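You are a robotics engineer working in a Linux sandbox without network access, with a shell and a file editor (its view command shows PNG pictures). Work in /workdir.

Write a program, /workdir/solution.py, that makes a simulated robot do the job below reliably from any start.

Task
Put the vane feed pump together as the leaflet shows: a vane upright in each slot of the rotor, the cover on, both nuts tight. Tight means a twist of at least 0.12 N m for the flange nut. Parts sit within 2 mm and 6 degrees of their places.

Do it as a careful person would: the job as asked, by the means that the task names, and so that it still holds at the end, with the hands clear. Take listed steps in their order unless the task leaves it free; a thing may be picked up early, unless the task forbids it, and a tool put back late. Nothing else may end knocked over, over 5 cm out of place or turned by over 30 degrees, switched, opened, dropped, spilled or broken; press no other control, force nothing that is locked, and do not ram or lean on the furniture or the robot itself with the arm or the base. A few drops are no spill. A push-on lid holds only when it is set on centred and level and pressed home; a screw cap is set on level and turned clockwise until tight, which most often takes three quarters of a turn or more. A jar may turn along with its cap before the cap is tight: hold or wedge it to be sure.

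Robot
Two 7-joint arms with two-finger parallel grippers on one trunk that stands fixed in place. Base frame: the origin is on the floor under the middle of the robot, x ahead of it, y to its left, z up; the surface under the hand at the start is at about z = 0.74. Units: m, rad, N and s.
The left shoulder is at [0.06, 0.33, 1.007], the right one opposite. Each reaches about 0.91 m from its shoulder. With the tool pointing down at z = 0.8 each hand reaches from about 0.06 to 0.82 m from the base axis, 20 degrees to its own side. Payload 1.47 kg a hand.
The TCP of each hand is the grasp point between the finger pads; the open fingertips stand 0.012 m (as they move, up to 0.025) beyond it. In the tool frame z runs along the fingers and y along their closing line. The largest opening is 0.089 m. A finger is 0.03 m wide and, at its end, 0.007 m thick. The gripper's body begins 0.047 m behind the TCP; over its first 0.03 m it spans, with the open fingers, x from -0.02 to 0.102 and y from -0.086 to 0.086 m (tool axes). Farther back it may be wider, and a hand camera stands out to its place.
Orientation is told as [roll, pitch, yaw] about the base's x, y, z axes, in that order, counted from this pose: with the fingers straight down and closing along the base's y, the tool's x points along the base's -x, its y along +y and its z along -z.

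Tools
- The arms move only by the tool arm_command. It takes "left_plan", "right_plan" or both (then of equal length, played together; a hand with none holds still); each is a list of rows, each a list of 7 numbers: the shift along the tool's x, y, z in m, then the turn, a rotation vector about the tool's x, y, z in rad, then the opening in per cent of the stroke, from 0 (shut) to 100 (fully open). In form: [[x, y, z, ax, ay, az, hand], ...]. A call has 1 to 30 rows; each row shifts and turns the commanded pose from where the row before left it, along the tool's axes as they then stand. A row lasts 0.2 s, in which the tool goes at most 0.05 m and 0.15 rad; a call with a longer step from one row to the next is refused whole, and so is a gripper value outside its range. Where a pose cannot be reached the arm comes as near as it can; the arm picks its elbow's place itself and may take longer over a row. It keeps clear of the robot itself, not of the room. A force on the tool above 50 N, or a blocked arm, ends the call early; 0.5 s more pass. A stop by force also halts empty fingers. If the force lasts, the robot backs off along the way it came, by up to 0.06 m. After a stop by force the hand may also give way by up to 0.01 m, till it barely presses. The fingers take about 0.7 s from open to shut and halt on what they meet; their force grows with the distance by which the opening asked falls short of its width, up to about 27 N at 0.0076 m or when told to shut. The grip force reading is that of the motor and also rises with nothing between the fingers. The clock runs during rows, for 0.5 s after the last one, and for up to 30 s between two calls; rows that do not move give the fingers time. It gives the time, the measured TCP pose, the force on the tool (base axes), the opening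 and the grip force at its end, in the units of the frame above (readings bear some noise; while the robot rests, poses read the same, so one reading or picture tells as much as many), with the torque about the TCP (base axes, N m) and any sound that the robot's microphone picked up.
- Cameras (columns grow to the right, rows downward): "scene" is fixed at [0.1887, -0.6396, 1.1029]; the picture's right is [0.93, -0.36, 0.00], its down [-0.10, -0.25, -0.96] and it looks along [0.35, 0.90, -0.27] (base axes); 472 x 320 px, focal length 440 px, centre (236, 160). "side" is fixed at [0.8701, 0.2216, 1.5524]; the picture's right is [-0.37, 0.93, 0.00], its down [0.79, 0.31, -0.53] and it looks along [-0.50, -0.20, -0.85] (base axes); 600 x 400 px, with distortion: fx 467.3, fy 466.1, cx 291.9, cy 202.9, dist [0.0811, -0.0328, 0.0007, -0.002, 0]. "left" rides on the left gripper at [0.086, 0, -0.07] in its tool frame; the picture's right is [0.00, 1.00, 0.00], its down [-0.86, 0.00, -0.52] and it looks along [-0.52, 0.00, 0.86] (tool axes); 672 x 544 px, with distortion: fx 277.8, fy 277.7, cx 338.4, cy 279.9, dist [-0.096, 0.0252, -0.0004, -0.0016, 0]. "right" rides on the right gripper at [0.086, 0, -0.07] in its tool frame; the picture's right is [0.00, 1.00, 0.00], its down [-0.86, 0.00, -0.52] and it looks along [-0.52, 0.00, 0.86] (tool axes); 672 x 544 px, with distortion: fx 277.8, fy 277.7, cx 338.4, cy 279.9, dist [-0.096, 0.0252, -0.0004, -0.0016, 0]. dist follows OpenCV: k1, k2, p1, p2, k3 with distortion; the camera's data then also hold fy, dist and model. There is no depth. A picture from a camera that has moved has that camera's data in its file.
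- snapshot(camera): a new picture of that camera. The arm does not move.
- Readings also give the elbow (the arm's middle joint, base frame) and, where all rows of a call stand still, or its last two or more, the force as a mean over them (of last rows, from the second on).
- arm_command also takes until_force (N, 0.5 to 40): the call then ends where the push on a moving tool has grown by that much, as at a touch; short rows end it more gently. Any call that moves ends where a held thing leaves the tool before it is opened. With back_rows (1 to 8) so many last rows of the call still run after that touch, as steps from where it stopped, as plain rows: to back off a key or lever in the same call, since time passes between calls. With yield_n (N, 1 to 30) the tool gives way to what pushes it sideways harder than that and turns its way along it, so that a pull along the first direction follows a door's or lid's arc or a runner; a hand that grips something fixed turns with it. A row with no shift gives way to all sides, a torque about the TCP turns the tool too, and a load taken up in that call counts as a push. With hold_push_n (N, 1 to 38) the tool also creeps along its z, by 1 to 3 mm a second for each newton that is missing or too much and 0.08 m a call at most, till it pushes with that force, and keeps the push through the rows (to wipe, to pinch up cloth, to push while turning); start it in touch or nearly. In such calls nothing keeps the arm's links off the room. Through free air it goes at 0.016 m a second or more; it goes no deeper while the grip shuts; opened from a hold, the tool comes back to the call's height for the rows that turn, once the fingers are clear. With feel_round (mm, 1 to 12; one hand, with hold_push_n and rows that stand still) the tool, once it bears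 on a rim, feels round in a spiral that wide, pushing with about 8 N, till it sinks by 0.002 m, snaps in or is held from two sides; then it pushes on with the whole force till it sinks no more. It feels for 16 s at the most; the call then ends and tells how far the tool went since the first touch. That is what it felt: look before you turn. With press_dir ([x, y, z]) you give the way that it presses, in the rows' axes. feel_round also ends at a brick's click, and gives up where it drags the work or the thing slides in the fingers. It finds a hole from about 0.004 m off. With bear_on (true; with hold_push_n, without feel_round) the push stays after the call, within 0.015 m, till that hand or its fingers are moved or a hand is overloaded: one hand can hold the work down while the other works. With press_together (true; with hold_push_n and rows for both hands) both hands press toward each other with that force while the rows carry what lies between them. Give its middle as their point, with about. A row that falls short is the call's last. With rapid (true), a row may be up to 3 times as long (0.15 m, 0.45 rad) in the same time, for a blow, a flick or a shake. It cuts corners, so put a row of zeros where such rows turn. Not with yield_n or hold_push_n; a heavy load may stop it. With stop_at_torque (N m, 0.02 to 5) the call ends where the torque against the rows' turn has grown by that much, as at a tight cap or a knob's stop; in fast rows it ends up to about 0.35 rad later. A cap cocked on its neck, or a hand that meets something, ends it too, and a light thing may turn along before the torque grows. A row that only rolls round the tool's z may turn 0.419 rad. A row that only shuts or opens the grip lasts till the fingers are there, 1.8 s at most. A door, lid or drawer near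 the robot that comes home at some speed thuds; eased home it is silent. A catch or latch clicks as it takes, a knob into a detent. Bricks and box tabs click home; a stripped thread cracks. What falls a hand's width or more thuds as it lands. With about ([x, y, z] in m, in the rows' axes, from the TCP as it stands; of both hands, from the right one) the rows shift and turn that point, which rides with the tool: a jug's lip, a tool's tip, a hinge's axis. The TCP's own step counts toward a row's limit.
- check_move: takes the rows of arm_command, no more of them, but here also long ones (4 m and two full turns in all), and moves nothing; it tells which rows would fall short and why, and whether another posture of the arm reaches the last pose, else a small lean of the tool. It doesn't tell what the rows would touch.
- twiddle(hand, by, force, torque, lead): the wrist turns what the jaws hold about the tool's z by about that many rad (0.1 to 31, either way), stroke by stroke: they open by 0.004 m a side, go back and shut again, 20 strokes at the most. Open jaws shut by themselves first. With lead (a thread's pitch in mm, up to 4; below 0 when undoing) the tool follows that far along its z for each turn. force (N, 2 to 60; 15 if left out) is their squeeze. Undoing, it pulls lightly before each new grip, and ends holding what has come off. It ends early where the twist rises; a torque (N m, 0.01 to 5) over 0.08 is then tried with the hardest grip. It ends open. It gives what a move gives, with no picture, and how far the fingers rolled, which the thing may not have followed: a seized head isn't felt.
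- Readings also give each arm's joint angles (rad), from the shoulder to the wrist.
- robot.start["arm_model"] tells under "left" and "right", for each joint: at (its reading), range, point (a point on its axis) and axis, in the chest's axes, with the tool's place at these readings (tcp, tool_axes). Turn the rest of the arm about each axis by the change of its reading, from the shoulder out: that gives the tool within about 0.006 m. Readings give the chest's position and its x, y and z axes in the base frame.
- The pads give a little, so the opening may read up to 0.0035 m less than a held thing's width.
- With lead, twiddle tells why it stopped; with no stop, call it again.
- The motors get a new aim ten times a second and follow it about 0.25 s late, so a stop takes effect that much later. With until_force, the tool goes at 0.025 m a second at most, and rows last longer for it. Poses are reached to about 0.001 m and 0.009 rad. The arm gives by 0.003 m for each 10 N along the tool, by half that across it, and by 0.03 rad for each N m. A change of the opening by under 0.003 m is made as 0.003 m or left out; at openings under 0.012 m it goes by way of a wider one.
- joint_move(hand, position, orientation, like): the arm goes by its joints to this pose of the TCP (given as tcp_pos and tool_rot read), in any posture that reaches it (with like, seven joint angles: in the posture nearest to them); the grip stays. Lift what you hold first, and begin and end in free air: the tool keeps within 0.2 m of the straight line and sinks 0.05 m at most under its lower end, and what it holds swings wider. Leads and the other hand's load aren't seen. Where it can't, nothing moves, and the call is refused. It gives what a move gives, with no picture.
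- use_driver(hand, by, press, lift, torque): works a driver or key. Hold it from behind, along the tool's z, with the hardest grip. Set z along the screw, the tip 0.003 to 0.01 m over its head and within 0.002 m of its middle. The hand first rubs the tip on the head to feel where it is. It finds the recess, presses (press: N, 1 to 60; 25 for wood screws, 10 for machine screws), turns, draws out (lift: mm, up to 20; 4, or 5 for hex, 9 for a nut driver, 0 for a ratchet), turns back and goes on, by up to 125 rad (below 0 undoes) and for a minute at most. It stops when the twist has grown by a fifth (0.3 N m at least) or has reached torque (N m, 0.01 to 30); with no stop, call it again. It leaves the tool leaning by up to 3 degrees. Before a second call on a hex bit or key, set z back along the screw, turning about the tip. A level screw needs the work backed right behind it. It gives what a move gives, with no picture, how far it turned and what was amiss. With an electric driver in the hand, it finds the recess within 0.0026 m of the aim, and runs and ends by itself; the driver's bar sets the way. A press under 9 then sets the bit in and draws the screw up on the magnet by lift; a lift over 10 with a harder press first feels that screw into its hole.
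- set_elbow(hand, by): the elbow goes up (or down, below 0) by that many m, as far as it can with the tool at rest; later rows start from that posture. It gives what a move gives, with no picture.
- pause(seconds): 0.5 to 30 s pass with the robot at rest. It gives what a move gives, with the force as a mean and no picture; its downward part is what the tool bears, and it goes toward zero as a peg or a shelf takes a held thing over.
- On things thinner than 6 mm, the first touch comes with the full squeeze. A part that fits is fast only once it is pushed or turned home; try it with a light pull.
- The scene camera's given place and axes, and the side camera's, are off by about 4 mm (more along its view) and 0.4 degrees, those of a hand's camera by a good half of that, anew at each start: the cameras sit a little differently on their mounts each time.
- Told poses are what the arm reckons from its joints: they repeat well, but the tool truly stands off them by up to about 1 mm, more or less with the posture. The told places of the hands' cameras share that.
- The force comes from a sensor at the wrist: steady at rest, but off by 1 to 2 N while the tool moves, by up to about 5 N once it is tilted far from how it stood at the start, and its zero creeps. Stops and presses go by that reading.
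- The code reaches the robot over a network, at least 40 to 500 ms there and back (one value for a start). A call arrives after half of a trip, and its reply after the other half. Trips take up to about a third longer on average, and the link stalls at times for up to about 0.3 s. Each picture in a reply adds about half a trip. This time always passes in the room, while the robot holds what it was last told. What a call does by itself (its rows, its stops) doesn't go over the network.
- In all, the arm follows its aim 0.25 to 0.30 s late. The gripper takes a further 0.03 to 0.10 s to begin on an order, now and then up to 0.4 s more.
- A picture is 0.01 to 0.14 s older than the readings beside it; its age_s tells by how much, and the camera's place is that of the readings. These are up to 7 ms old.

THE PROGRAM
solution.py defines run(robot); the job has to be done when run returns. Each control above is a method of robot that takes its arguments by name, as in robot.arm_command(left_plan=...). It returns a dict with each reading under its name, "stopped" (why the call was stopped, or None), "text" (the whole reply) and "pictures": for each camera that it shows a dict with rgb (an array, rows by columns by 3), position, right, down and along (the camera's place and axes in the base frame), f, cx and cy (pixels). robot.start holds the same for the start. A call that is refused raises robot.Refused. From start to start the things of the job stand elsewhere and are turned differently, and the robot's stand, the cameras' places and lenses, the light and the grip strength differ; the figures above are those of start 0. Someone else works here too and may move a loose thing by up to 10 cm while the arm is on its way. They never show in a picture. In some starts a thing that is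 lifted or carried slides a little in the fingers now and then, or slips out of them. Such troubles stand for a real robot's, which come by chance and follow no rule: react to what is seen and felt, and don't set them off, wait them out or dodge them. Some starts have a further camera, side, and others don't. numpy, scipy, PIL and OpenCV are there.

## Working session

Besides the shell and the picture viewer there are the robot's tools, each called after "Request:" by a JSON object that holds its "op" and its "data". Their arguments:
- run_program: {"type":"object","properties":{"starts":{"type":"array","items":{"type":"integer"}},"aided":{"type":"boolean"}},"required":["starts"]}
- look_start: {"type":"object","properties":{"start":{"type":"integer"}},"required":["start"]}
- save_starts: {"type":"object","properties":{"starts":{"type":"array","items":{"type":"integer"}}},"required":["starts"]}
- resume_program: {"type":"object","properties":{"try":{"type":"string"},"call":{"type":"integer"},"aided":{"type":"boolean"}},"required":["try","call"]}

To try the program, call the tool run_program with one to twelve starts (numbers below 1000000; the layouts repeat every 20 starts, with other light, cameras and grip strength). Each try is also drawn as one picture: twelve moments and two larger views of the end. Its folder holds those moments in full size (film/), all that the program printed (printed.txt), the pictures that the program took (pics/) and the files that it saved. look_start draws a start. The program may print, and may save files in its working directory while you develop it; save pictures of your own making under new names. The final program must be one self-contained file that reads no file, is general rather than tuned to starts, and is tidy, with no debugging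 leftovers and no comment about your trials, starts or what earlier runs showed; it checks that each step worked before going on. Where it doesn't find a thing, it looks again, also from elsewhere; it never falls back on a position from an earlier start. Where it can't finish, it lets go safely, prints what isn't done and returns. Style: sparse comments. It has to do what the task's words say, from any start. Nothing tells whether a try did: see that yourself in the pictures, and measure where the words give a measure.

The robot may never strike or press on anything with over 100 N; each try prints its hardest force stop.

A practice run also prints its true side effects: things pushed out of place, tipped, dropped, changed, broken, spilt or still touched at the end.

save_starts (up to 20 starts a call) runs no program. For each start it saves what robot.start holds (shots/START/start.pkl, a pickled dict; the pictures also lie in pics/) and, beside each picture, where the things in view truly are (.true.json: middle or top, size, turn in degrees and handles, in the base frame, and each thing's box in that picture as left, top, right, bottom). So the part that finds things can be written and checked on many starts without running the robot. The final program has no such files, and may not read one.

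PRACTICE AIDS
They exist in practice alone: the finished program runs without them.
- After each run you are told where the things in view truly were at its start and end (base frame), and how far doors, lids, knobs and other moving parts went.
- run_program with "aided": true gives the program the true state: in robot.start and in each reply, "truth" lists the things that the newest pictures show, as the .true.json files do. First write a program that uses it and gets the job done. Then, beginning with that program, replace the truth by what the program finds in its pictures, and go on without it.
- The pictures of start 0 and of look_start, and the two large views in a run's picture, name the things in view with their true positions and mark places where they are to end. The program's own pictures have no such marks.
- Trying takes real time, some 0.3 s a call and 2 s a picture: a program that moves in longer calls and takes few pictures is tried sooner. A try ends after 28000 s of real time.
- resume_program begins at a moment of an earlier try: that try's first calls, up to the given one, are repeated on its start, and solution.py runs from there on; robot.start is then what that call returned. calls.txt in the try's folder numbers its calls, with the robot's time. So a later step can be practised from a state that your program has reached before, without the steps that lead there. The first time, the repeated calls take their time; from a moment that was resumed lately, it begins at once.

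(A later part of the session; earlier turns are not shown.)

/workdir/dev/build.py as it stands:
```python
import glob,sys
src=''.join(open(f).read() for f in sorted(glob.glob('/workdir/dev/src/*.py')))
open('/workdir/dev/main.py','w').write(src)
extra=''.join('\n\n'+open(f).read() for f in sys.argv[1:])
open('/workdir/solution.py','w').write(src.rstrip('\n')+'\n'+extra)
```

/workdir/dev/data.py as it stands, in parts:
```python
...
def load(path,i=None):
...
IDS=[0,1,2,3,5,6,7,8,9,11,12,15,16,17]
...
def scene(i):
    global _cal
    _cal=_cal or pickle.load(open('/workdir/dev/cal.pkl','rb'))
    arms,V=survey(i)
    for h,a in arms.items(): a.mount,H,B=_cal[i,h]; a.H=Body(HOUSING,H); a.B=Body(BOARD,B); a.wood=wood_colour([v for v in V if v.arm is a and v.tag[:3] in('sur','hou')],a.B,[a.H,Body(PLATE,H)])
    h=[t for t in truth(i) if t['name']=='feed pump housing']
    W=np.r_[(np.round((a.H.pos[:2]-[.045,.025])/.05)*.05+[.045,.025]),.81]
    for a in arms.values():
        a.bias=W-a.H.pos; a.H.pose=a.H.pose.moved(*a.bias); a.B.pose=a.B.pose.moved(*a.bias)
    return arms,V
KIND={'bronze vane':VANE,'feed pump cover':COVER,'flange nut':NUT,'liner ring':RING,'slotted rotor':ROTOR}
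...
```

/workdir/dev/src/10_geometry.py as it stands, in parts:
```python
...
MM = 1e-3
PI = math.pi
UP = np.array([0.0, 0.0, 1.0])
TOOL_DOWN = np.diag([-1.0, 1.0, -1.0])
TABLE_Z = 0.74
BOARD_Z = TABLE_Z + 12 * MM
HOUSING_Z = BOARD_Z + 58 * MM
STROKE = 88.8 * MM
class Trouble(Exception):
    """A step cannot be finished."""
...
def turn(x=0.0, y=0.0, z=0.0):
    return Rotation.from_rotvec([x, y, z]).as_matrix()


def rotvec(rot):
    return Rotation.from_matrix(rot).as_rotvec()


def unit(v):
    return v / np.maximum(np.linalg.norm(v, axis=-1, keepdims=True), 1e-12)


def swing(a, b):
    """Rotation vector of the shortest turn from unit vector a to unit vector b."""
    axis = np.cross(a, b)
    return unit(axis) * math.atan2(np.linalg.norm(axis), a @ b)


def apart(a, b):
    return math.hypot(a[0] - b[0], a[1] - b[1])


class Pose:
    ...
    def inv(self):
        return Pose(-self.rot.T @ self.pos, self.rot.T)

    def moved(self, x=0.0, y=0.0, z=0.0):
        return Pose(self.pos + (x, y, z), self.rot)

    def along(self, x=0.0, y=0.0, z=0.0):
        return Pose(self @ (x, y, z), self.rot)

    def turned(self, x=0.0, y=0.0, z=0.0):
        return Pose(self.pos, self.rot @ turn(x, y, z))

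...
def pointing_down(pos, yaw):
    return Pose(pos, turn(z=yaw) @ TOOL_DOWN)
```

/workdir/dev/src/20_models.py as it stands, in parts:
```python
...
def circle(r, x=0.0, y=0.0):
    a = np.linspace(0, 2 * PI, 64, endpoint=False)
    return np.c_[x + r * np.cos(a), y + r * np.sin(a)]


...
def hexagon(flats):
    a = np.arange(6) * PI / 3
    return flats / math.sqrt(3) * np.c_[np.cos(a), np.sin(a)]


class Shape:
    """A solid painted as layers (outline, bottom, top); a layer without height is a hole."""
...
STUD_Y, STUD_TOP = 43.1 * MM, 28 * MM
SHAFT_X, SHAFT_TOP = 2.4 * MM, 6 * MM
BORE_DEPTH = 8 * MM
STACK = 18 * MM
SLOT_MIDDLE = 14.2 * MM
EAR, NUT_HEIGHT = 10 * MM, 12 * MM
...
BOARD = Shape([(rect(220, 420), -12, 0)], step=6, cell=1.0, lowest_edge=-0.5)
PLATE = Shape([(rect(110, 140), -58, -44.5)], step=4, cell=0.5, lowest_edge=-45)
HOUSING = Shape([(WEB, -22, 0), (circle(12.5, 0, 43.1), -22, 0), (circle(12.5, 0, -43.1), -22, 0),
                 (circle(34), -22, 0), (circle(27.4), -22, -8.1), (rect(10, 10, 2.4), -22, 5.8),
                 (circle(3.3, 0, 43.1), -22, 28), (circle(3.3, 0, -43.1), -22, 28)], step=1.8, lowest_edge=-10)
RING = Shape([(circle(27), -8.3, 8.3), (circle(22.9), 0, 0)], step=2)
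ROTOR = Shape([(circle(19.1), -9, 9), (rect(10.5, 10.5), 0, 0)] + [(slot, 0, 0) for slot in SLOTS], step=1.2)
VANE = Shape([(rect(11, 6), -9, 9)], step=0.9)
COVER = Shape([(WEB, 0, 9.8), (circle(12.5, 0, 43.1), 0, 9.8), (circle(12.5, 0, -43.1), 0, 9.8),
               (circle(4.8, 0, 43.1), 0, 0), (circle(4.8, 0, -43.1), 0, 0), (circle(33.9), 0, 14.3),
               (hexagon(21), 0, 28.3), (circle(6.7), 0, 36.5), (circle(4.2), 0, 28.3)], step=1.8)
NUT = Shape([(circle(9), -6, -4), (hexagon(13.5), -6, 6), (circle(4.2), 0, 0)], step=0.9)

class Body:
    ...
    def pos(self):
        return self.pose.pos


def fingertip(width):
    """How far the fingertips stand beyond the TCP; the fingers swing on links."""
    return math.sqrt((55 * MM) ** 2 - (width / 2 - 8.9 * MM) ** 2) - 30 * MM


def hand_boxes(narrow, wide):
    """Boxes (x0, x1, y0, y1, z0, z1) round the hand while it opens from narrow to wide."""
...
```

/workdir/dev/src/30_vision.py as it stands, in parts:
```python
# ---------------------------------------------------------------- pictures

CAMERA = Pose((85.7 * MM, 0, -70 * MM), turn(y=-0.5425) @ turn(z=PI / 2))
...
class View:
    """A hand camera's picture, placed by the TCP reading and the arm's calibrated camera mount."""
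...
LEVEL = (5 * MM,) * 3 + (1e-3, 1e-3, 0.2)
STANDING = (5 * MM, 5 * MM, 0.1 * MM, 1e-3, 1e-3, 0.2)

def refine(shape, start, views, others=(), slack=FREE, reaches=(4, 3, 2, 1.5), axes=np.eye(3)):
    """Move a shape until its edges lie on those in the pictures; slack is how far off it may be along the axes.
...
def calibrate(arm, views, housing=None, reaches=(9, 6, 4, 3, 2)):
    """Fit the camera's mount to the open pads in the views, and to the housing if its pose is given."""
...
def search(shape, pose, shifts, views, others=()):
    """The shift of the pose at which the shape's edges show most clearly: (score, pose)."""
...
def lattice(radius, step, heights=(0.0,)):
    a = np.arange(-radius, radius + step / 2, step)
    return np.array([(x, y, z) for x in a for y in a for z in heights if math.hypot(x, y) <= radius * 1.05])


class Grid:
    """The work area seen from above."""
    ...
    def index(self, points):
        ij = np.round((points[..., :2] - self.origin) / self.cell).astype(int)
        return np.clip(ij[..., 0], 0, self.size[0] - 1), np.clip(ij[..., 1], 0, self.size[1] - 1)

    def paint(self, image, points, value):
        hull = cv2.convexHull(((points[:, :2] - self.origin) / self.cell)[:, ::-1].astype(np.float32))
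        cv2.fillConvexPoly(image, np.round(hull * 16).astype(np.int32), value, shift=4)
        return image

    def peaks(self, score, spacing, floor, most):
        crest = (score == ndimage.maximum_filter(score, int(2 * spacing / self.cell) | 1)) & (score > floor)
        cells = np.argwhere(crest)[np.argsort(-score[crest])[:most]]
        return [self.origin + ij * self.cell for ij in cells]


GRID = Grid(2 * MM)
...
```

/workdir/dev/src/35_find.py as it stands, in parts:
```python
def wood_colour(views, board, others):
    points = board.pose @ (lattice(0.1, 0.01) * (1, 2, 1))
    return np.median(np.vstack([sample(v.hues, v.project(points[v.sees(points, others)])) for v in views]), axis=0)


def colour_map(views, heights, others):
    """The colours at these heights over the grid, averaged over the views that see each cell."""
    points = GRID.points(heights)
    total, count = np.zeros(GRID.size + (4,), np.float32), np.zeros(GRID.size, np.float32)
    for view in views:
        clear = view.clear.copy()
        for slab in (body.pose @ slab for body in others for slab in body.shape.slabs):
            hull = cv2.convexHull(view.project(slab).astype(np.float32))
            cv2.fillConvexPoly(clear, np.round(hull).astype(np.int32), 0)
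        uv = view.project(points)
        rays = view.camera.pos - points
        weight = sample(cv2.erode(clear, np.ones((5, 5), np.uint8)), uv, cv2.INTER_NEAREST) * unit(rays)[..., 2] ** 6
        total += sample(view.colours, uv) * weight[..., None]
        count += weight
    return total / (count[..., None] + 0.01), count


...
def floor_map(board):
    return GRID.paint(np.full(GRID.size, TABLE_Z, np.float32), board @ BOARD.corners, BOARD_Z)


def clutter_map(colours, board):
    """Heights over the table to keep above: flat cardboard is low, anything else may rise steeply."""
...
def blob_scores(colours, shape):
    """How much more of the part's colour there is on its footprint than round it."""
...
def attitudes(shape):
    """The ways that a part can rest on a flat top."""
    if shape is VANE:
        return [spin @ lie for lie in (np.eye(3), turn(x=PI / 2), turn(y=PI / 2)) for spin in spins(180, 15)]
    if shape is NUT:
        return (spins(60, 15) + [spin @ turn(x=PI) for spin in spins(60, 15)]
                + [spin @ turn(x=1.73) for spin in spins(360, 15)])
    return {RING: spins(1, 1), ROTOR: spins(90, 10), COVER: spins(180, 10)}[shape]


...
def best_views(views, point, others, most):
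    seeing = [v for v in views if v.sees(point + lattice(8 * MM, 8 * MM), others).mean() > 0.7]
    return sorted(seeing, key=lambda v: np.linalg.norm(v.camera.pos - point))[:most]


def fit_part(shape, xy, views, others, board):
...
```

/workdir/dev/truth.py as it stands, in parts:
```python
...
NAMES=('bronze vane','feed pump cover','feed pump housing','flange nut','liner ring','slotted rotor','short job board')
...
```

```bash
cd /workdir/dev; python3 - <<'E'
s=open('src/20_models.py').read()
s=s.replace("NUT = Shape([(circle(9), -6, -4), (hexagon(13.5), -6, 6), (circle(4.2), 0, 0)], step=0.9)","NUT = Shape([(circle(9), -6, -4.5), (hexagon(14.2), -6, 6.1), (circle(4.2), 0, 0)], step=0.9)\nNAMES = {RING: \"liner ring\", ROTOR: \"rotor\", VANE: \"vane\", COVER: \"cover\", NUT: \"flange nut\"}")
open('src/20_models.py','w').write(s)
s=open('src/35_find.py').read()
s=s.replace('''        return (spins(60, 15) + [spin @ turn(x=PI) for spin in spins(60, 15)]
                + [spin @ turn(x=1.73) for spin in spins(360, 15)])''','''        return ([spin @ flip for flip in (np.eye(3), turn(x=PI)) for spin in spins(60, 15)]
                + [spin @ lie for lie in (turn(x=1.74), turn(y=1.64)) for spin in spins(360, 20)])''')
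open('src/35_find.py','w').write(s)
E
cat > src/40_arm.py <<'E'
# ---------------------------------------------------------------- arms

TRAVEL_Z = HOUSING_Z + 82 * MM


class Arm:
    def __init__(self, robot, hand):
        self.robot, self.hand = robot, hand
        self.side = 1 if hand == "left" else -1
        start = robot.start
        chest = Pose(start["chest position"], np.array(start["chest axes"]).T)
        self.shoulder = chest @ start["arm_model"][hand]["point"][0]
        self.mount, self.bias, self.wood = CAMERA, np.zeros(3), np.zeros(3)
        self.opening, self.parked = 100.0, False
        self.read(start)
        self.aim = self.pose

    def read(self, reply):
        rot = Rotation.from_euler("xyz", reply[self.hand + "_tool_rot"]).as_matrix() @ TOOL_DOWN
        self.pose = Pose(reply[self.hand + "_tcp_pos"] + self.bias, rot)
        self.width = reply[self.hand + "_width"]
        self.force = np.array(reply[self.hand + "_wrist_force"])
        self.joints = np.array(reply[self.hand + "_joint angles"])
        self.halted = bool(reply["stopped"]) or "stopped in row" in reply["text"]
        self.text = reply["text"]

    def shift_frame(self, shift):
        self.bias = self.bias + shift
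        self.pose, self.aim = self.pose.moved(*shift), self.aim.moved(*shift)

    def bearing(self, pos):
        return math.atan2(pos[1] - self.shoulder[1], pos[0] - self.shoulder[0])

    def roll(self, pose, near=PI):
        """The last joint's angle for a pose, roughly: 0 and 2 pi lie at its two stops."""
        level = turn(*-swing(-UP, pose.rot[:, 2])) @ pose.rot @ TOOL_DOWN
        roll = self.side * (math.atan2(level[1, 0], level[0, 0]) - self.bearing(pose.pos))
        return near + (roll - near + PI) % (2 * PI) - PI

    def upright(self, pos, roll):
        return pointing_down(pos, self.bearing(pos) + self.side * roll)

    def stretch(self, pose):
        """Distance from the shoulder to the wrist."""
        axis = pose.rot[:, 2]
        span = pose.pos - 0.247 * axis - self.shoulder
        return np.linalg.norm(span - 0.076 * unit(span - (span @ axis) * axis))

    def reaches(self, pose):
        margin = 0.25 + 1.5 * min(PI - pose.tilt, 0.6)
        return (self.stretch(pose) < 0.638 and apart(pose.pos, self.shoulder) > 0.22
                and margin < self.roll(pose) < 2 * PI - margin)

    def line(self, start, goal, step, near):
        """Poses from start to goal, turning the way that keeps the last joint off its stops."""
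        rolls = np.array([self.roll(start, near), self.roll(goal)])
        yaws = np.array([self.bearing(start.pos), self.bearing(goal.pos)]) + self.side * rolls
        leans = swing(-UP, start.rot[:, 2]), swing(-UP, goal.rot[:, 2])
        angle = abs(yaws[1] - yaws[0]) + np.linalg.norm(leans[1] - leans[0])
        n = max(1, math.ceil(max(np.linalg.norm(goal.pos - start.pos) / step, angle / 0.145)))
        return [Pose(start.pos + f * (goal.pos - start.pos),
                     turn(*(leans[0] + f * (leans[1] - leans[0])))
                     @ turn(z=yaws[0] + f * (yaws[1] - yaws[0])) @ TOOL_DOWN)
                for f in np.arange(1, n + 1) / n]

    def path(self, goals, step):
        poses, near = [self.aim], self.joints[6] + PI
        for goal in goals:
            if len(poses) > 1:
                poses.append(poses[-1])
            poses += self.line(poses[-1], goal, step, near)
            near = PI
        return poses

    def rows(self, poses):
        steps = [a.inv() @ b for a, b in zip(poses, poses[1:])]
        return [[*map(float, s.pos), *map(float, rotvec(s.rot)), self.opening] for s in steps]

    def command(self, rows, **options):
        self.read(self.robot.arm_command(**{self.hand + "_plan": rows}, **options))

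    def move(self, *goals, step=0.04, rest=0, **options):
        """Go through the goals; False if the move was stopped on the way."""
        self.parked = False
        poses = self.path(goals, step)
        poses += [poses[-1]] * rest
        for i in range(0, len(poses) - 1, 30):
            chunk = poses[i:i + 31]
            self.command(self.rows(chunk), **options)
            self.track(chunk[-1])
            if self.halted:
                return False
        return True

    def track(self, aim):
        """Keep the notion of the commanded pose in step with the readings."""
        off = aim.inv() @ self.pose
        self.aim = Pose(self.pose.pos if self.halted or np.linalg.norm(off.pos) > 2.5 * MM else aim.pos,
                        self.pose.rot if np.linalg.norm(rotvec(off.rot)) > 0.02 else aim.rot)

    def travel(self, goal, rest=2):
        """Go to the goal by way of a height that clears the pump."""
        lean = max(math.sin(p.tilt) for p in (self.aim, goal))
        height = TRAVEL_Z + 35 * MM * lean ** 2
        goals = [Pose((*p.pos[:2], height), p.rot) for p in (self.aim, goal) if p.pos[2] < height - 8 * MM]
        return self.move(*goals, goal, rest=rest)

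    def grip(self, width):
        self.opening = float(np.clip(100 * width / STROKE, 0, 100))
        self.command([[0.0] * 6 + [self.opening]] * 2)

    def look(self):
        return View(self.robot.snapshot(camera=self.hand)["pictures"][self.hand], self)

    def park(self):
        if not self.parked:
            roll = float(np.clip(self.joints[6] + PI, 0.8, 2 * PI - 0.8))
            self.travel(self.upright(self.shoulder + (0.27, 0.03 * self.side, 0.03), roll), rest=0)
            self.parked = True


E
cat > src/50_bench.py <<'E'
# ---------------------------------------------------------------- the bench

KIT = {COVER: 1, RING: 1, ROTOR: 1, NUT: 2, VANE: 4}
FINE = Grid(MM)
SURE = 0.55

# Camera places from the housing (y toward the arm's own side), the TCP's height over it, and the tool's yaw.
STATIONS = [(-0.15, 0.14, 0.12, 0.3), (-0.11, 0.0, 0.08, 0.3), (0.0, -0.08, 0.08, 1.57),
            (0.09, 0.0, 0.08, 3.14), (0.09, 0.15, 0.12, 3.14)]
FAR_STATIONS = [(0.05, 0.27, 0.17, 2.6), (0.0, 0.08, 0.15, 1.57), (-0.1, 0.27, 0.17, 1.2), (-0.2, 0.05, 0.17, 0.6)]


class Bench:
    """Where the housing, the board and the parts are, in a frame that both arms are registered to."""

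    def __init__(self, robot):
        self.robot = robot
        self.arms = [Arm(robot, hand) for hand in ("right", "left")]
        self.housing = self.board = self.clutter = self.searchable = None
        self.loose, self.fitted = [], []

    @property
    def fixed(self):
        return [self.housing, Body(PLATE, self.housing.pose)] + self.fitted

    def bodies(self, but=None):
        return [body for body in self.fixed + self.loose if body is not but]

    def use(self, arm):
        for other in self.arms:
            if other is not arm:
                other.park()

    def look_from(self, arm, xy, z, yaw):
        """A picture with the camera above xy, or as near to that as the arm can."""
        pose = pointing_down((*xy, z), yaw).along(x=-CAMERA.pos[0])
        reach = np.clip(apart(pose.pos, arm.shoulder), 0.25, 0.69)
        pose.pos[:2] = arm.shoulder[:2] + reach * unit(pose.pos[:2] - arm.shoulder[:2])
        self.use(arm)
        arm.opening = 100.0
        arm.travel(arm.upright(pose.pos, np.clip(arm.roll(pose), 0.4, 2 * PI - 0.4)))
        return arm.look()

    def tour(self, arm, stations):
        if abs(arm.joints[6] + PI - stations[-1][3]) < abs(arm.joints[6] + PI - stations[0][3]):
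            stations = stations[::-1]
        return [self.look_from(arm, self.housing.pos[:2] + (x, y * arm.side), HOUSING_Z + z, yaw * arm.side)
                for x, y, z, yaw in stations]

    def find_housing(self):
        self.housing = find_housing([View(self.robot.start["pictures"][arm.hand], arm) for arm in self.arms])
        for arm, x, y in itertools.product(self.arms, (0.4, 0.55), (0.0, 0.2)):
            if self.housing.support > SURE:
                return
            self.housing = find_housing([self.look_from(arm, (x, y * arm.side), HOUSING_Z + 0.2, 0.4 * arm.side)])
        if self.housing.support < SURE:
            raise Trouble("the housing is not to be found")

    def register(self, arm, views):
        """Calibrate the arm's camera, and shift the arm's frame so that it has the housing where the bench has."""
        calibrate(arm, views)
        pose = search(HOUSING, self.housing.pose, lattice(8 * MM, MM, (-4 * MM, 0, 4 * MM)), views)[1]
        flips = [refine(HOUSING, pose.turned(z=flip), views, slack=LEVEL) for flip in (0, PI)]
        housing = calibrate(arm, views, max(flips, key=lambda body: body.support).pose, (3, 2, 1.5))
        if housing.support < SURE:
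            raise Trouble("the housing cannot be measured")
        if self.board is None:
            self.housing = Body(HOUSING, Pose((*housing.pos[:2], HOUSING_Z), level(housing.pose.rot)))
        arm.shift_frame(self.housing.pos - housing.pos)
        if self.board is None:
            self.board = find_board(self.housing.pose, views, self.fixed)
        arm.wood = wood_colour(views, self.board, self.fixed)

    def explore(self):
        self.find_housing()
        views = []
        for arm in self.arms:
            own = self.tour(arm, STATIONS)
            self.register(arm, own)
            views += own
        colours = colour_map(views, TABLE_Z + 3 * MM, self.fixed)
        self.clutter, things = clutter_map(colours, self.board)
        near = ndimage.distance_transform_edt(floor_map(self.board) < BOARD_Z - MM) * GRID.cell < 0.16
        self.searchable = near & ~ndimage.binary_dilation(things, iterations=3)
        self.spot(views)

    def missing(self, shape):
        return KIT[shape] - sum(body.shape is shape for body in self.loose + self.fitted)

    def spot(self, views):
        """Look in these views for the parts whose places are not known."""
        for shape in (shape for shape in KIT if self.missing(shape)):
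            heights = floor_map(self.board) + (16 * MM if shape is COVER else 7 * MM)
            scores = blob_scores(colour_map(views, heights, self.bodies()), shape) * self.searchable
            for xy in GRID.peaks(scores, 12 * MM, 0.25, self.missing(shape) + 3):
                if self.missing(shape):
                    part = fit_part(shape, xy, views, self.bodies(), self.board)
                    if part.support > SURE and all(apart(part.pos, b.pos) > 6 * MM for b in self.loose):
                        self.loose.append(part)

    def complete(self):
        return not any(self.missing(shape) for shape in KIT)

    def hunt(self):
        """Look round till the place of every part is known."""
        views = []
        for stations, arm in itertools.product((STATIONS, FAR_STATIONS), sorted(self.arms, key=lambda a: a.parked)):
            if not self.complete():
                views += self.tour(arm, stations)
                self.review(views)

    def review(self, views):
        """Forget the loose parts that these views show to be gone, and look for them anew."""
        for part in list(self.loose):
            seeing = best_views(views, part.pos, self.bodies(part), 3)
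            if seeing and refine(part.shape, part.pose, seeing, self.bodies(part), ROUGH).support < 0.42:
                self.loose.remove(part)
        self.spot(views)

    def heights(self, but=None):
        """The top of everything on the bench, seen from above."""
        top = (TABLE_Z + self.clutter[GRID.index(FINE.points(0))]).astype(np.float32)
        slabs = [self.board @ BOARD.corners] + [body.pose @ s for body in self.bodies(but) for s in body.shape.slabs]
        solid = np.zeros_like(top)
        for slab in sorted(slabs, key=lambda slab: slab[:, 2].max()):
            FINE.paint(solid, slab, float(slab[:, 2].max()))
        return np.maximum(top, solid)


E
python3 - <<'E'
s=open('/workdir/dev/src/35_find.py').read()
s=s.replace('''def wood_colour(views, board, others):
    points = board.pose @''','''def find_board(housing, views, others):
    poses = [Pose((*housing.pos[:2], BOARD_Z), housing.rot).turned(z=flip).along(x=-35 * MM) for flip in (0, PI)]
    pose = max((search(BOARD, p, lattice(30 * MM, MM), views, others) for p in poses), key=lambda t: t[0])[1]
    return refine(BOARD, pose, views, others, STANDING).pose


def wood_colour(views, board, others):
    points = board @''')
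s=s.replace("return total / (count[..., None] + 0.01), count","return total / (count[..., None] + 0.01)")
open('/workdir/dev/src/35_find.py','w').write(s)
s=open('/workdir/dev/src/30_vision.py').read()
s=s.replace("STANDING = (","ROUGH = (MM,) * 3 + (0.03,) * 3\nSTANDING = (")
open('/workdir/dev/src/30_vision.py','w').write(s)
s=open('/workdir/dev/src/10_geometry.py').read()
s=s.replace('''def apart(''','''def level(rot):
    """The rotation with its z axis swung upright."""
    return turn(*swing(rot[:, 2], UP)) @ rot


def apart(''')
open('/workdir/dev/src/10_geometry.py','w').write(s)
s=open('/workdir/dev/data.py').read()
s=s.replace(",a.B,[a.H",",B,[a.H")
open('/workdir/dev/data.py','w').write(s)
E
cat > src/60_plan.py <<'E'
# ---------------------------------------------------------------- grasps

class Grip:
    """A way to hold a part: the tool's pose in the part's frame.

    The jaws close along the part's y, turned by spin. The tool leans by pitch about that line, and
    the given point of the part lies at side across the pads and at depth from their tips.
    """

    def __init__(self, width, spin, point, side, depth, pitch=0.0, cost=0.0):
        self.width, self.side, self.pitch, self.cost = width * MM, side * MM, pitch, cost
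        rot = turn(z=math.radians(spin)) @ TOOL_DOWN @ turn(y=pitch)
        self.pose = Pose(np.array(point) * MM - rot @ (side * MM, 0, fingertip(self.width) - depth * MM), rot)


def grips_from_above(shape):
    """Grips on the upper end of a part, along its axis."""
    top = (0, 0, {COVER: 28.3, NUT: 6}.get(shape, 9))
    spins, depths, sides = {
        RING: ([(54, a, 0) for a in range(0, 360, 15)], [(7.5, 0), (5.5, 1)], [0]),
        ROTOR: ([(38.4, a, 0) for a in range(0, 360, 90)]
                + [(39, a + b, 1) for a in range(0, 360, 90) for b in (25, 45, 65)], [(7, 0), (5, 1)], [0]),
        VANE: ([(6, 0, 0), (6, 180, 0), (11, 90, 3), (11, 270, 3)], [(7.5, 0), (6, 0.5), (4.5, 1.5)], [4, -4, 9, -9]),
        COVER: ([(21, a, 0) for a in range(0, 360, 60)], [(11, 0), (8, 1)], [0]),
        NUT: ([(14.2, a, 0) for a in range(0, 360, 60)], [(7, 0), (5, 1.5)], [0])}[shape]
    return [Grip(width, spin, top, side, depth, cost=a + b + 0.06 * abs(side - 4) * (shape is VANE))
            for (width, spin, a), (depth, b), side in itertools.product(spins, depths, sides)]


@functools.lru_cache(None)
def hand_points(width, gap):
    """Points on the hand's outside while it opens by gap on each side of a part."""
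    points = []
    for k, box in enumerate(hand_boxes(width, width + 2 * gap)):
        step, pad = (2.5 * MM, 0) if k < 4 else (7 * MM, 2 * MM)
        axes = [np.linspace(a - pad, b + pad, int((b - a) / step) + 2) for a, b in box.reshape(3, 2)]
        block = np.stack(np.meshgrid(*axes, indexing="ij"), -1)
        shell = np.ones(block.shape[:3], bool)
        shell[1:-1, 1:-1, 1:-1] = False
        points.append(block[shell])
    return np.vstack(points)


class Room:
    """How much room the hand has, from a height map grown sideways by several margins."""
    MARGINS = (1, 2, 3, 5)

    def __init__(self, heights):
        self.maps = [cv2.dilate(heights, cv2.getStructuringElement(cv2.MORPH_ELLIPSE, (2 * m + 1,) * 2))
                     for m in self.MARGINS]

    def overlap(self, points):
        """How far the points would have to rise to be clear, for each margin."""
        cells = FINE.index(points)
        return np.array([(heights[cells] - points[:, 2]).max() for heights in self.maps])

    def cost(self, tool, width, gap, rise=0.0):
        """The cost of having the hand here, and how far it has to stay above, up to rise."""
        overlap = self.overlap(tool @ hand_points(width, gap)) + 0.6 * MM
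        lift = float(np.clip(overlap[0], 0, rise))
        return (np.inf, 6, 2.5, 1, 0)[int((overlap <= lift + 1e-4).sum())], lift


class Plan:
    def __init__(self, arm, part, grip, gap, target, lift, cost):
        self.arm, self.part, self.grip, self.gap, self.target, self.lift, self.cost = arm, part, grip, gap, target, lift, cost


def posture_cost(arm, tool):
    if not (arm.reaches(tool) and arm.reaches(tool.moved(z=max(0.02, TRAVEL_Z - tool.pos[2])))):
        return np.inf
    return 0.15 * abs(arm.roll(tool) - PI) + 25 * max(arm.stretch(tool) - 0.57, 0) + 0.7 * arm.parked


def plan_move(bench, part, grips, targets, rise=0.0):
    """The best way to take a part to one of the target poses, or None."""
    room, picks, best = Room(bench.heights(but=part)), [], None
    for grip in grips:
        tool = part.pose @ grip.pose
        postures = [(posture_cost(arm, tool), arm) for arm in bench.arms]
        if PI - tool.tilt < 0.7 and min(cost for cost, _ in postures) < np.inf:
            cost, gap = min((room.cost(tool, grip.width, gap)[0] + extra, gap) for gap, extra in ((4 * MM, 0), (2.5 * MM, 1.5)))
            picks += [(cost + posture + grip.cost, grip, gap, arm) for posture, arm in postures]
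    for cost, grip, gap, arm in sorted(picks, key=lambda pick: pick[0]):
        if cost >= (best.cost if best else np.inf):
            break
        for target in targets:
            tool = target @ grip.pose
            total = cost + posture_cost(arm, tool) + 0.1 * abs(arm.roll(tool) - arm.roll(part.pose @ grip.pose))
            if total < (best.cost if best else np.inf):
                crowding, lift = room.cost(tool, grip.width, 2.5 * MM, rise)
                if total + crowding < (best.cost if best else np.inf):
                    best = Plan(arm, part, grip, gap, target, lift, total + crowding)
    return best


def seats(bench, shape):
    """The free places of a kind of part in the pump, in each way round that it may take."""
    housing = bench.housing.pose
    middle = housing.along(z=STACK / 2 - BORE_DEPTH)
    if shape is RING:
        places = [middle]
    elif shape is ROTOR:
        places = [middle.along(x=SHAFT_X)]
    elif shape is VANE:
        rotor = next(body.pose for body in bench.fitted if body.shape is ROTOR)
        places = [rotor.turned(z=k * PI / 2).along(x=SLOT_MIDDLE) for k in range(4)]
    elif shape is COVER:
        places = [housing]
    else:
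        places = [housing.along(y=side * STUD_Y, z=EAR + NUT_HEIGHT / 2) for side in (1, -1)]
    taken = [body.pos for body in bench.fitted if body.shape is shape]
    ways = {RING: 24, ROTOR: 4, VANE: 2, COVER: 2, NUT: 12}[shape]
    return [place.turned(z=2 * PI * k / ways) for place in places for k in range(ways)
            if all(apart(place.pos, pos) > 8 * MM for pos in taken)]


E
python3 build.py; cat > t_plan.py <<'E'
from data import *
import sys
F=pickle.load(open('found.pkl','rb'))
def bench_of(i):
    arms,V=scene(i); a=arms['left']; vs=[v for v in V if v.tag[:3] in('sur','hou')]
    b=Bench.__new__(Bench); b.arms=[arms['right'],arms['left']]; b.housing=Body(HOUSING,Pose(a.H.pos)); b.board=Pose((*a.B.pos[:2],BOARD_Z),a.B.pose.rot); b.fitted=[]
    b.loose=[Body(KIND[k],p) for k,p in F[i]]
    b.clutter,_=clutter_map(colour_map(vs,TABLE_Z+3*MM,b.fixed),b.board)
    return b
if __name__=='__main__':
  for i in IDS:
    b=bench_of(i); out=[]; t=time.time()
    for shape in (RING,ROTOR,VANE,VANE,VANE,VANE,COVER,NUT,NUT):
        T=seats(b,shape); part=[p for p in b.loose if p.shape is shape][0]
        p=plan_move(b,part,grips_from_above(shape),T,{VANE:10*MM,ROTOR:9*MM}.get(shape,0))
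        out.append(f"{NAMES[shape].split()[-1][:2]} {p.arm.hand[0]}{p.cost:.1f}" if p else f"NONE {NAMES[shape]} t{math.degrees(part.pose.tilt):.0f}")
        b.loose.remove(part); b.fitted.append(Body(shape,p.target if p else T[0]))
    print(i,round(time.time()-t,1),'; '.join(out))
E
python3 t_plan.py
```

```text
0 0.5 ri l0.1; ro r0.2; va l0.2; va r0.6; va l2.5; va r2.2; co r0.2; NONE flange nut t99; nu l1.1
1 0.4 ri l0.0; ro r0.3; va l0.2; va l0.5; va r0.3; va r0.4; co r0.2; NONE flange nut t99; nu r1.1
2 0.6 ri l0.0; ro l0.2; va l0.2; va r0.3; va r1.7; va r1.8; co r0.3; nu l1.1; nu l1.1
3 0.5 ri l0.0; ro r0.3; va l0.2; va l0.2; va l0.2; va l1.9; co r0.3; nu r1.1; NONE flange nut t0
5 0.6 ri l0.0; ro r0.3; va l0.2; va r0.3; va r0.5; va r1.9; co r0.5; nu r1.0; nu r1.1
6 0.5 ri l0.1; ro l0.3; va l0.4; va r2.2; va r1.8; va r7.3; co l0.3; nu r4.2; nu l1.0
7 0.4 ri r0.1; ro r0.3; va l0.2; NONE vane t90; va r0.2; va r0.3; co r0.1; nu r1.1; NONE flange nut t0
8 0.5 ri l0.1; ro r0.3; va r0.6; va r0.2; va r0.3; va r0.3; co r1.2; NONE flange nut t0; nu r1.1
9 0.5 ri l0.1; ro r0.2; va l0.2; va r1.5; NONE vane t90; va l1.8; co l0.3; nu r8.6; nu l1.0
11 0.5 ri l0.1; ro l0.4; va r0.2; va r1.7; NONE vane t90; va l0.5; co l0.1; NONE flange nut t0; nu r1.2
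12 0.6 ri l0.2; ro r0.3; va l0.2; va r0.2; NONE vane t90; va r0.3; co r0.3; nu l1.0; nu r1.0
15 0.6 ri l0.0; ro r0.3; va r0.2; va r1.7; va l0.5; NONE vane t90; co r0.2; nu l1.1; nu r1.1
16 0.5 ri l0.1; ro l1.9; NONE vane t90; va r0.1; va r0.3; va l2.0; co r0.1; nu r1.1; NONE flange nut t0
17 0.4 ri l0.1; ro l0.4; va r0.2; va r0.3; va r3.0; va l6.3; co r0.1; NONE flange nut t99; NONE flange nut t99
```

```bash
cd /workdir/dev && wc -l src/*.py && cat src/10_geometry.py src/20_models.py
```

```text
   84 src/10_geometry.py
  137 src/20_models.py
  286 src/30_vision.py
  116 src/35_find.py
  121 src/40_arm.py
  129 src/50_bench.py
  117 src/60_plan.py
  990 total
"""Assemble the vane feed pump: liner ring, rotor, four vanes, cover and two flange nuts."""
import functools
import itertools
import math

import cv2
import numpy as np
from scipy import ndimage
from scipy.spatial.transform import Rotation

MM = 1e-3
PI = math.pi
UP = np.array([0.0, 0.0, 1.0])
TOOL_DOWN = np.diag([-1.0, 1.0, -1.0])
TABLE_Z = 0.74
BOARD_Z = TABLE_Z + 12 * MM
HOUSING_Z = BOARD_Z + 58 * MM
STROKE = 88.8 * MM


class Trouble(Exception):
    """A step cannot be finished."""


# ---------------------------------------------------------------- geometry

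def turn(x=0.0, y=0.0, z=0.0):
    return Rotation.from_rotvec([x, y, z]).as_matrix()


def rotvec(rot):
    return Rotation.from_matrix(rot).as_rotvec()


def unit(v):
    return v / np.maximum(np.linalg.norm(v, axis=-1, keepdims=True), 1e-12)


def swing(a, b):
    """Rotation vector of the shortest turn from unit vector a to unit vector b."""
    axis = np.cross(a, b)
    return unit(axis) * math.atan2(np.linalg.norm(axis), a @ b)


def level(rot):
    """The rotation with its z axis swung upright."""
    return turn(*swing(rot[:, 2], UP)) @ rot


def apart(a, b):
    return math.hypot(a[0] - b[0], a[1] - b[1])


class Pose:
    def __init__(self, pos=(0.0, 0.0, 0.0), rot=np.eye(3)):
        self.pos = np.array(pos, float)
        self.rot = np.array(rot, float)

    def __matmul__(self, other):
        if isinstance(other, Pose):
            return Pose(self.pos + self.rot @ other.pos, self.rot @ other.rot)
        return np.asarray(other) @ self.rot.T + self.pos

    def inv(self):
        return Pose(-self.rot.T @ self.pos, self.rot.T)

    def moved(self, x=0.0, y=0.0, z=0.0):
        return Pose(self.pos + (x, y, z), self.rot)

    def along(self, x=0.0, y=0.0, z=0.0):
        return Pose(self @ (x, y, z), self.rot)

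    def turned(self, x=0.0, y=0.0, z=0.0):
        return Pose(self.pos, self.rot @ turn(x, y, z))

    @property
    def tilt(self):
        return math.acos(np.clip(self.rot[2, 2], -1, 1))


def pointing_down(pos, yaw):
    return Pose(pos, turn(z=yaw) @ TOOL_DOWN)


# ---------------------------------------------------------------- models (outlines in mm)

def circle(r, x=0.0, y=0.0):
    a = np.linspace(0, 2 * PI, 64, endpoint=False)
    return np.c_[x + r * np.cos(a), y + r * np.sin(a)]


def rect(w, h, x=0.0, y=0.0):
    return np.array([[-w, -h], [w, -h], [w, h], [-w, h]]) / 2 + (x, y)


def hexagon(flats):
    a = np.arange(6) * PI / 3
    return flats / math.sqrt(3) * np.c_[np.cos(a), np.sin(a)]


class Shape:
    """A solid painted as layers (outline, bottom, top); a layer without height is a hole."""

    def __init__(self, layers, step, cell=0.2, lowest_edge=-99.0):
        self.cell = cell
        self.half = max(np.abs(outline).max() for outline, _, _ in layers) + 2
        self.label = np.zeros((int(2 * self.half / cell) + 1,) * 2, np.uint8)
        for i, (outline, _, _) in enumerate(layers, 1):
            corners = np.round((outline[:, ::-1] + self.half) / cell * 16).astype(np.int32)
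            cv2.fillPoly(self.label, [corners], i, shift=4)
        spans = [(np.inf, -np.inf)] + [(lo, hi) if hi > lo else (np.inf, -np.inf) for _, lo, hi in layers]
        self.bottoms, self.tops = np.array(spans).T
        self.bottom = ndimage.maximum_filter(self.bottoms[self.label], 4)
        self.top = ndimage.minimum_filter(self.tops[self.label], 4)
        edges = np.array([e for i, layer in enumerate(layers, 1) for e in self.edges(i, layer[0], step)])
        edges = edges[edges[:, 2] >= lowest_edge]
        self.points, self.tangents = edges[:, :3] * MM, edges[:, 3:]
        self.slabs = [np.array([(*p, z) for z in (lo, hi) for p in outline]) * MM
                      for outline, lo, hi in layers if hi > lo]
        self.corners = np.vstack(self.slabs)
        self.radius = np.linalg.norm(self.corners, axis=1).max()

    def index(self, xy):
        ij = np.clip(np.round((xy + self.half) / self.cell).astype(int), 0, len(self.label) - 1)
        return ij[..., 0], ij[..., 1]

    def edges(self, layer, outline, step):
        sides = np.roll(outline, -1, 0) - outline
        lengths = np.linalg.norm(sides, axis=1)
        ends = np.cumsum(lengths)
        angular = len(outline) < 12
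        for s in np.arange(step / 2, ends[-1], step):
            k = np.searchsorted(ends, s)
            run = s - ends[k] + lengths[k]
            if angular and min(run, lengths[k] - run) < 0.7:
                continue
            t = sides[k] / lengths[k]
            p = outline[k] + run * t
            pair = [self.label[self.index(p + d * self.cell * np.array([t[1], -t[0]]))] for d in (-2, 2)]
            if layer not in pair:
                continue
            heights = list(self.tops[pair]) if self.tops[pair[0]] != self.tops[pair[1]] else []
            if self.bottoms[pair[0]] != self.bottoms[pair[1]]:
                heights.append(self.bottoms[pair].min())
            yield from ((*p, z, *t, 0) for z in heights if np.isfinite(z))
        for p in outline if angular and np.isfinite(self.tops[layer]) else ():
            out = unit(p - outline.mean(0)) * 3 * self.cell
            if self.label[self.index(p - out)] == layer:
                foot = max(self.bottoms[layer], self.tops[self.label[self.index(p + out)]])
                yield from ((*p, z, 0, 0, 1) for z in np.arange(foot + 1, self.tops[layer] - 0.7, step))

    def blocks(self, points, eye):
        """Which points are hidden from the eye by this solid; all in its own frame."""
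        steps = np.r_[np.arange(0.8, 10, 0.7), np.arange(10, 40, 1.5), np.arange(40, 130, 3.0)]
        ray = points[:, None] / MM + unit(eye - points)[:, None] * steps[:, None]
        ij = self.index(ray[..., :2])
        return ((ray[..., 2] < self.top[ij] - 0.1) & (ray[..., 2] > self.bottom[ij] + 0.1)).any(1)


STUD_Y, STUD_TOP = 43.1 * MM, 28 * MM
SHAFT_X, SHAFT_TOP = 2.4 * MM, 6 * MM
BORE_DEPTH = 8 * MM
STACK = 18 * MM
SLOT_MIDDLE = 14.2 * MM
EAR, NUT_HEIGHT = 10 * MM, 12 * MM

WEB = np.array([(-11.5, -39), (11.5, -39), (16.5, -30), (16.5, 30), (11.5, 39), (-11.5, 39), (-16.5, 30), (-16.5, -30)])
SLOTS = [rect(13, 6.7, 14.6), rect(13, 6.7, -14.6), rect(6.7, 13, 0, 14.6), rect(6.7, 13, 0, -14.6)]

BOARD = Shape([(rect(220, 420), -12, 0)], step=6, cell=1.0, lowest_edge=-0.5)
PLATE = Shape([(rect(110, 140), -58, -44.5)], step=4, cell=0.5, lowest_edge=-45)
HOUSING = Shape([(WEB, -22, 0), (circle(12.5, 0, 43.1), -22, 0), (circle(12.5, 0, -43.1), -22, 0),
                 (circle(34), -22, 0), (circle(27.4), -22, -8.1), (rect(10, 10, 2.4), -22, 5.8),
                 (circle(3.3, 0, 43.1), -22, 28), (circle(3.3, 0, -43.1), -22, 28)], step=1.8, lowest_edge=-10)
RING = Shape([(circle(27), -8.3, 8.3), (circle(22.9), 0, 0)], step=2)
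ROTOR = Shape([(circle(19.1), -9, 9), (rect(10.5, 10.5), 0, 0)] + [(slot, 0, 0) for slot in SLOTS], step=1.2)
VANE = Shape([(rect(11, 6), -9, 9)], step=0.9)
COVER = Shape([(WEB, 0, 9.8), (circle(12.5, 0, 43.1), 0, 9.8), (circle(12.5, 0, -43.1), 0, 9.8),
               (circle(4.8, 0, 43.1), 0, 0), (circle(4.8, 0, -43.1), 0, 0), (circle(33.9), 0, 14.3),
               (hexagon(21), 0, 28.3), (circle(6.7), 0, 36.5), (circle(4.2), 0, 28.3)], step=1.8)
NUT = Shape([(circle(9), -6, -4.5), (hexagon(14.2), -6, 6.1), (circle(4.2), 0, 0)], step=0.9)
NAMES = {RING: "liner ring", ROTOR: "rotor", VANE: "vane", COVER: "cover", NUT: "flange nut"}


class Body:
    def __init__(self, shape, pose, support=0.0):
        self.shape, self.pose, self.support = shape, pose, support

    @property
    def pos(self):
        return self.pose.pos


def fingertip(width):
    """How far the fingertips stand beyond the TCP; the fingers swing on links."""
    return math.sqrt((55 * MM) ** 2 - (width / 2 - 8.9 * MM) ** 2) - 30 * MM


def hand_boxes(narrow, wide):
    """Boxes (x0, x1, y0, y1, z0, z1) round the hand while it opens from narrow to wide."""
    a, b = narrow / MM / 2, wide / MM / 2
    t = max(fingertip(narrow), fingertip(wide)) / MM
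    finger = [(-16, 16, a, b + 6.7, t - 40, t), (-8.5, 8.5, a + 6, b + 13, t - 45, t - 7),
              (-16, 16, min(a + 3, 14), b + 17, t - 75, t - 37), (-9, 9, a + 15, b + 32, t - 75, t - 46),
              (-9, 9, a + 30, b + 48, t - 90, t - 55)]
    mirrored = [(x0, x1, -y1, -y0, z0, z1) for x0, x1, y0, y1, z0, z1 in finger]
    body = [(-22, 30, -52, 52, -70, -40), (-37, 37, -52, 52, -150, -62), (-62, -30, -25, 25, -135, -72),
            (68, 104, -20, 20, -95, -47), (-48, 48, -48, 48, -290, -150)]
    return np.array([box for pair in zip(finger, mirrored) for box in pair] + body) * MM


def pad_edges():
    """Outline of the wide open pads as the hand camera sees it: points and tangents in the tool frame."""
    y, t = STROKE / MM / 2, fingertip(STROKE) / MM
    lines = [((-11, y + 0.5, t - 0.6), (11, y + 0.5, t - 0.6)), ((-15, y + 0.45, t - 30), (-15, y + 0.45, t - 6)),
             ((16, y + 7, t - 15), (16, y + 7, t - 4)), ((15, y + 3.2, t - 1), (15, y + 6, t - 1))]
    ends = np.array([np.array(line) * (1, side, 1) for line in lines for side in (1, -1)]) * MM
    points = np.vstack([np.linspace(a, b, 10) for a, b in ends])
    return points, np.repeat(unit(ends[:, 1] - ends[:, 0]), 10, axis=0)
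```

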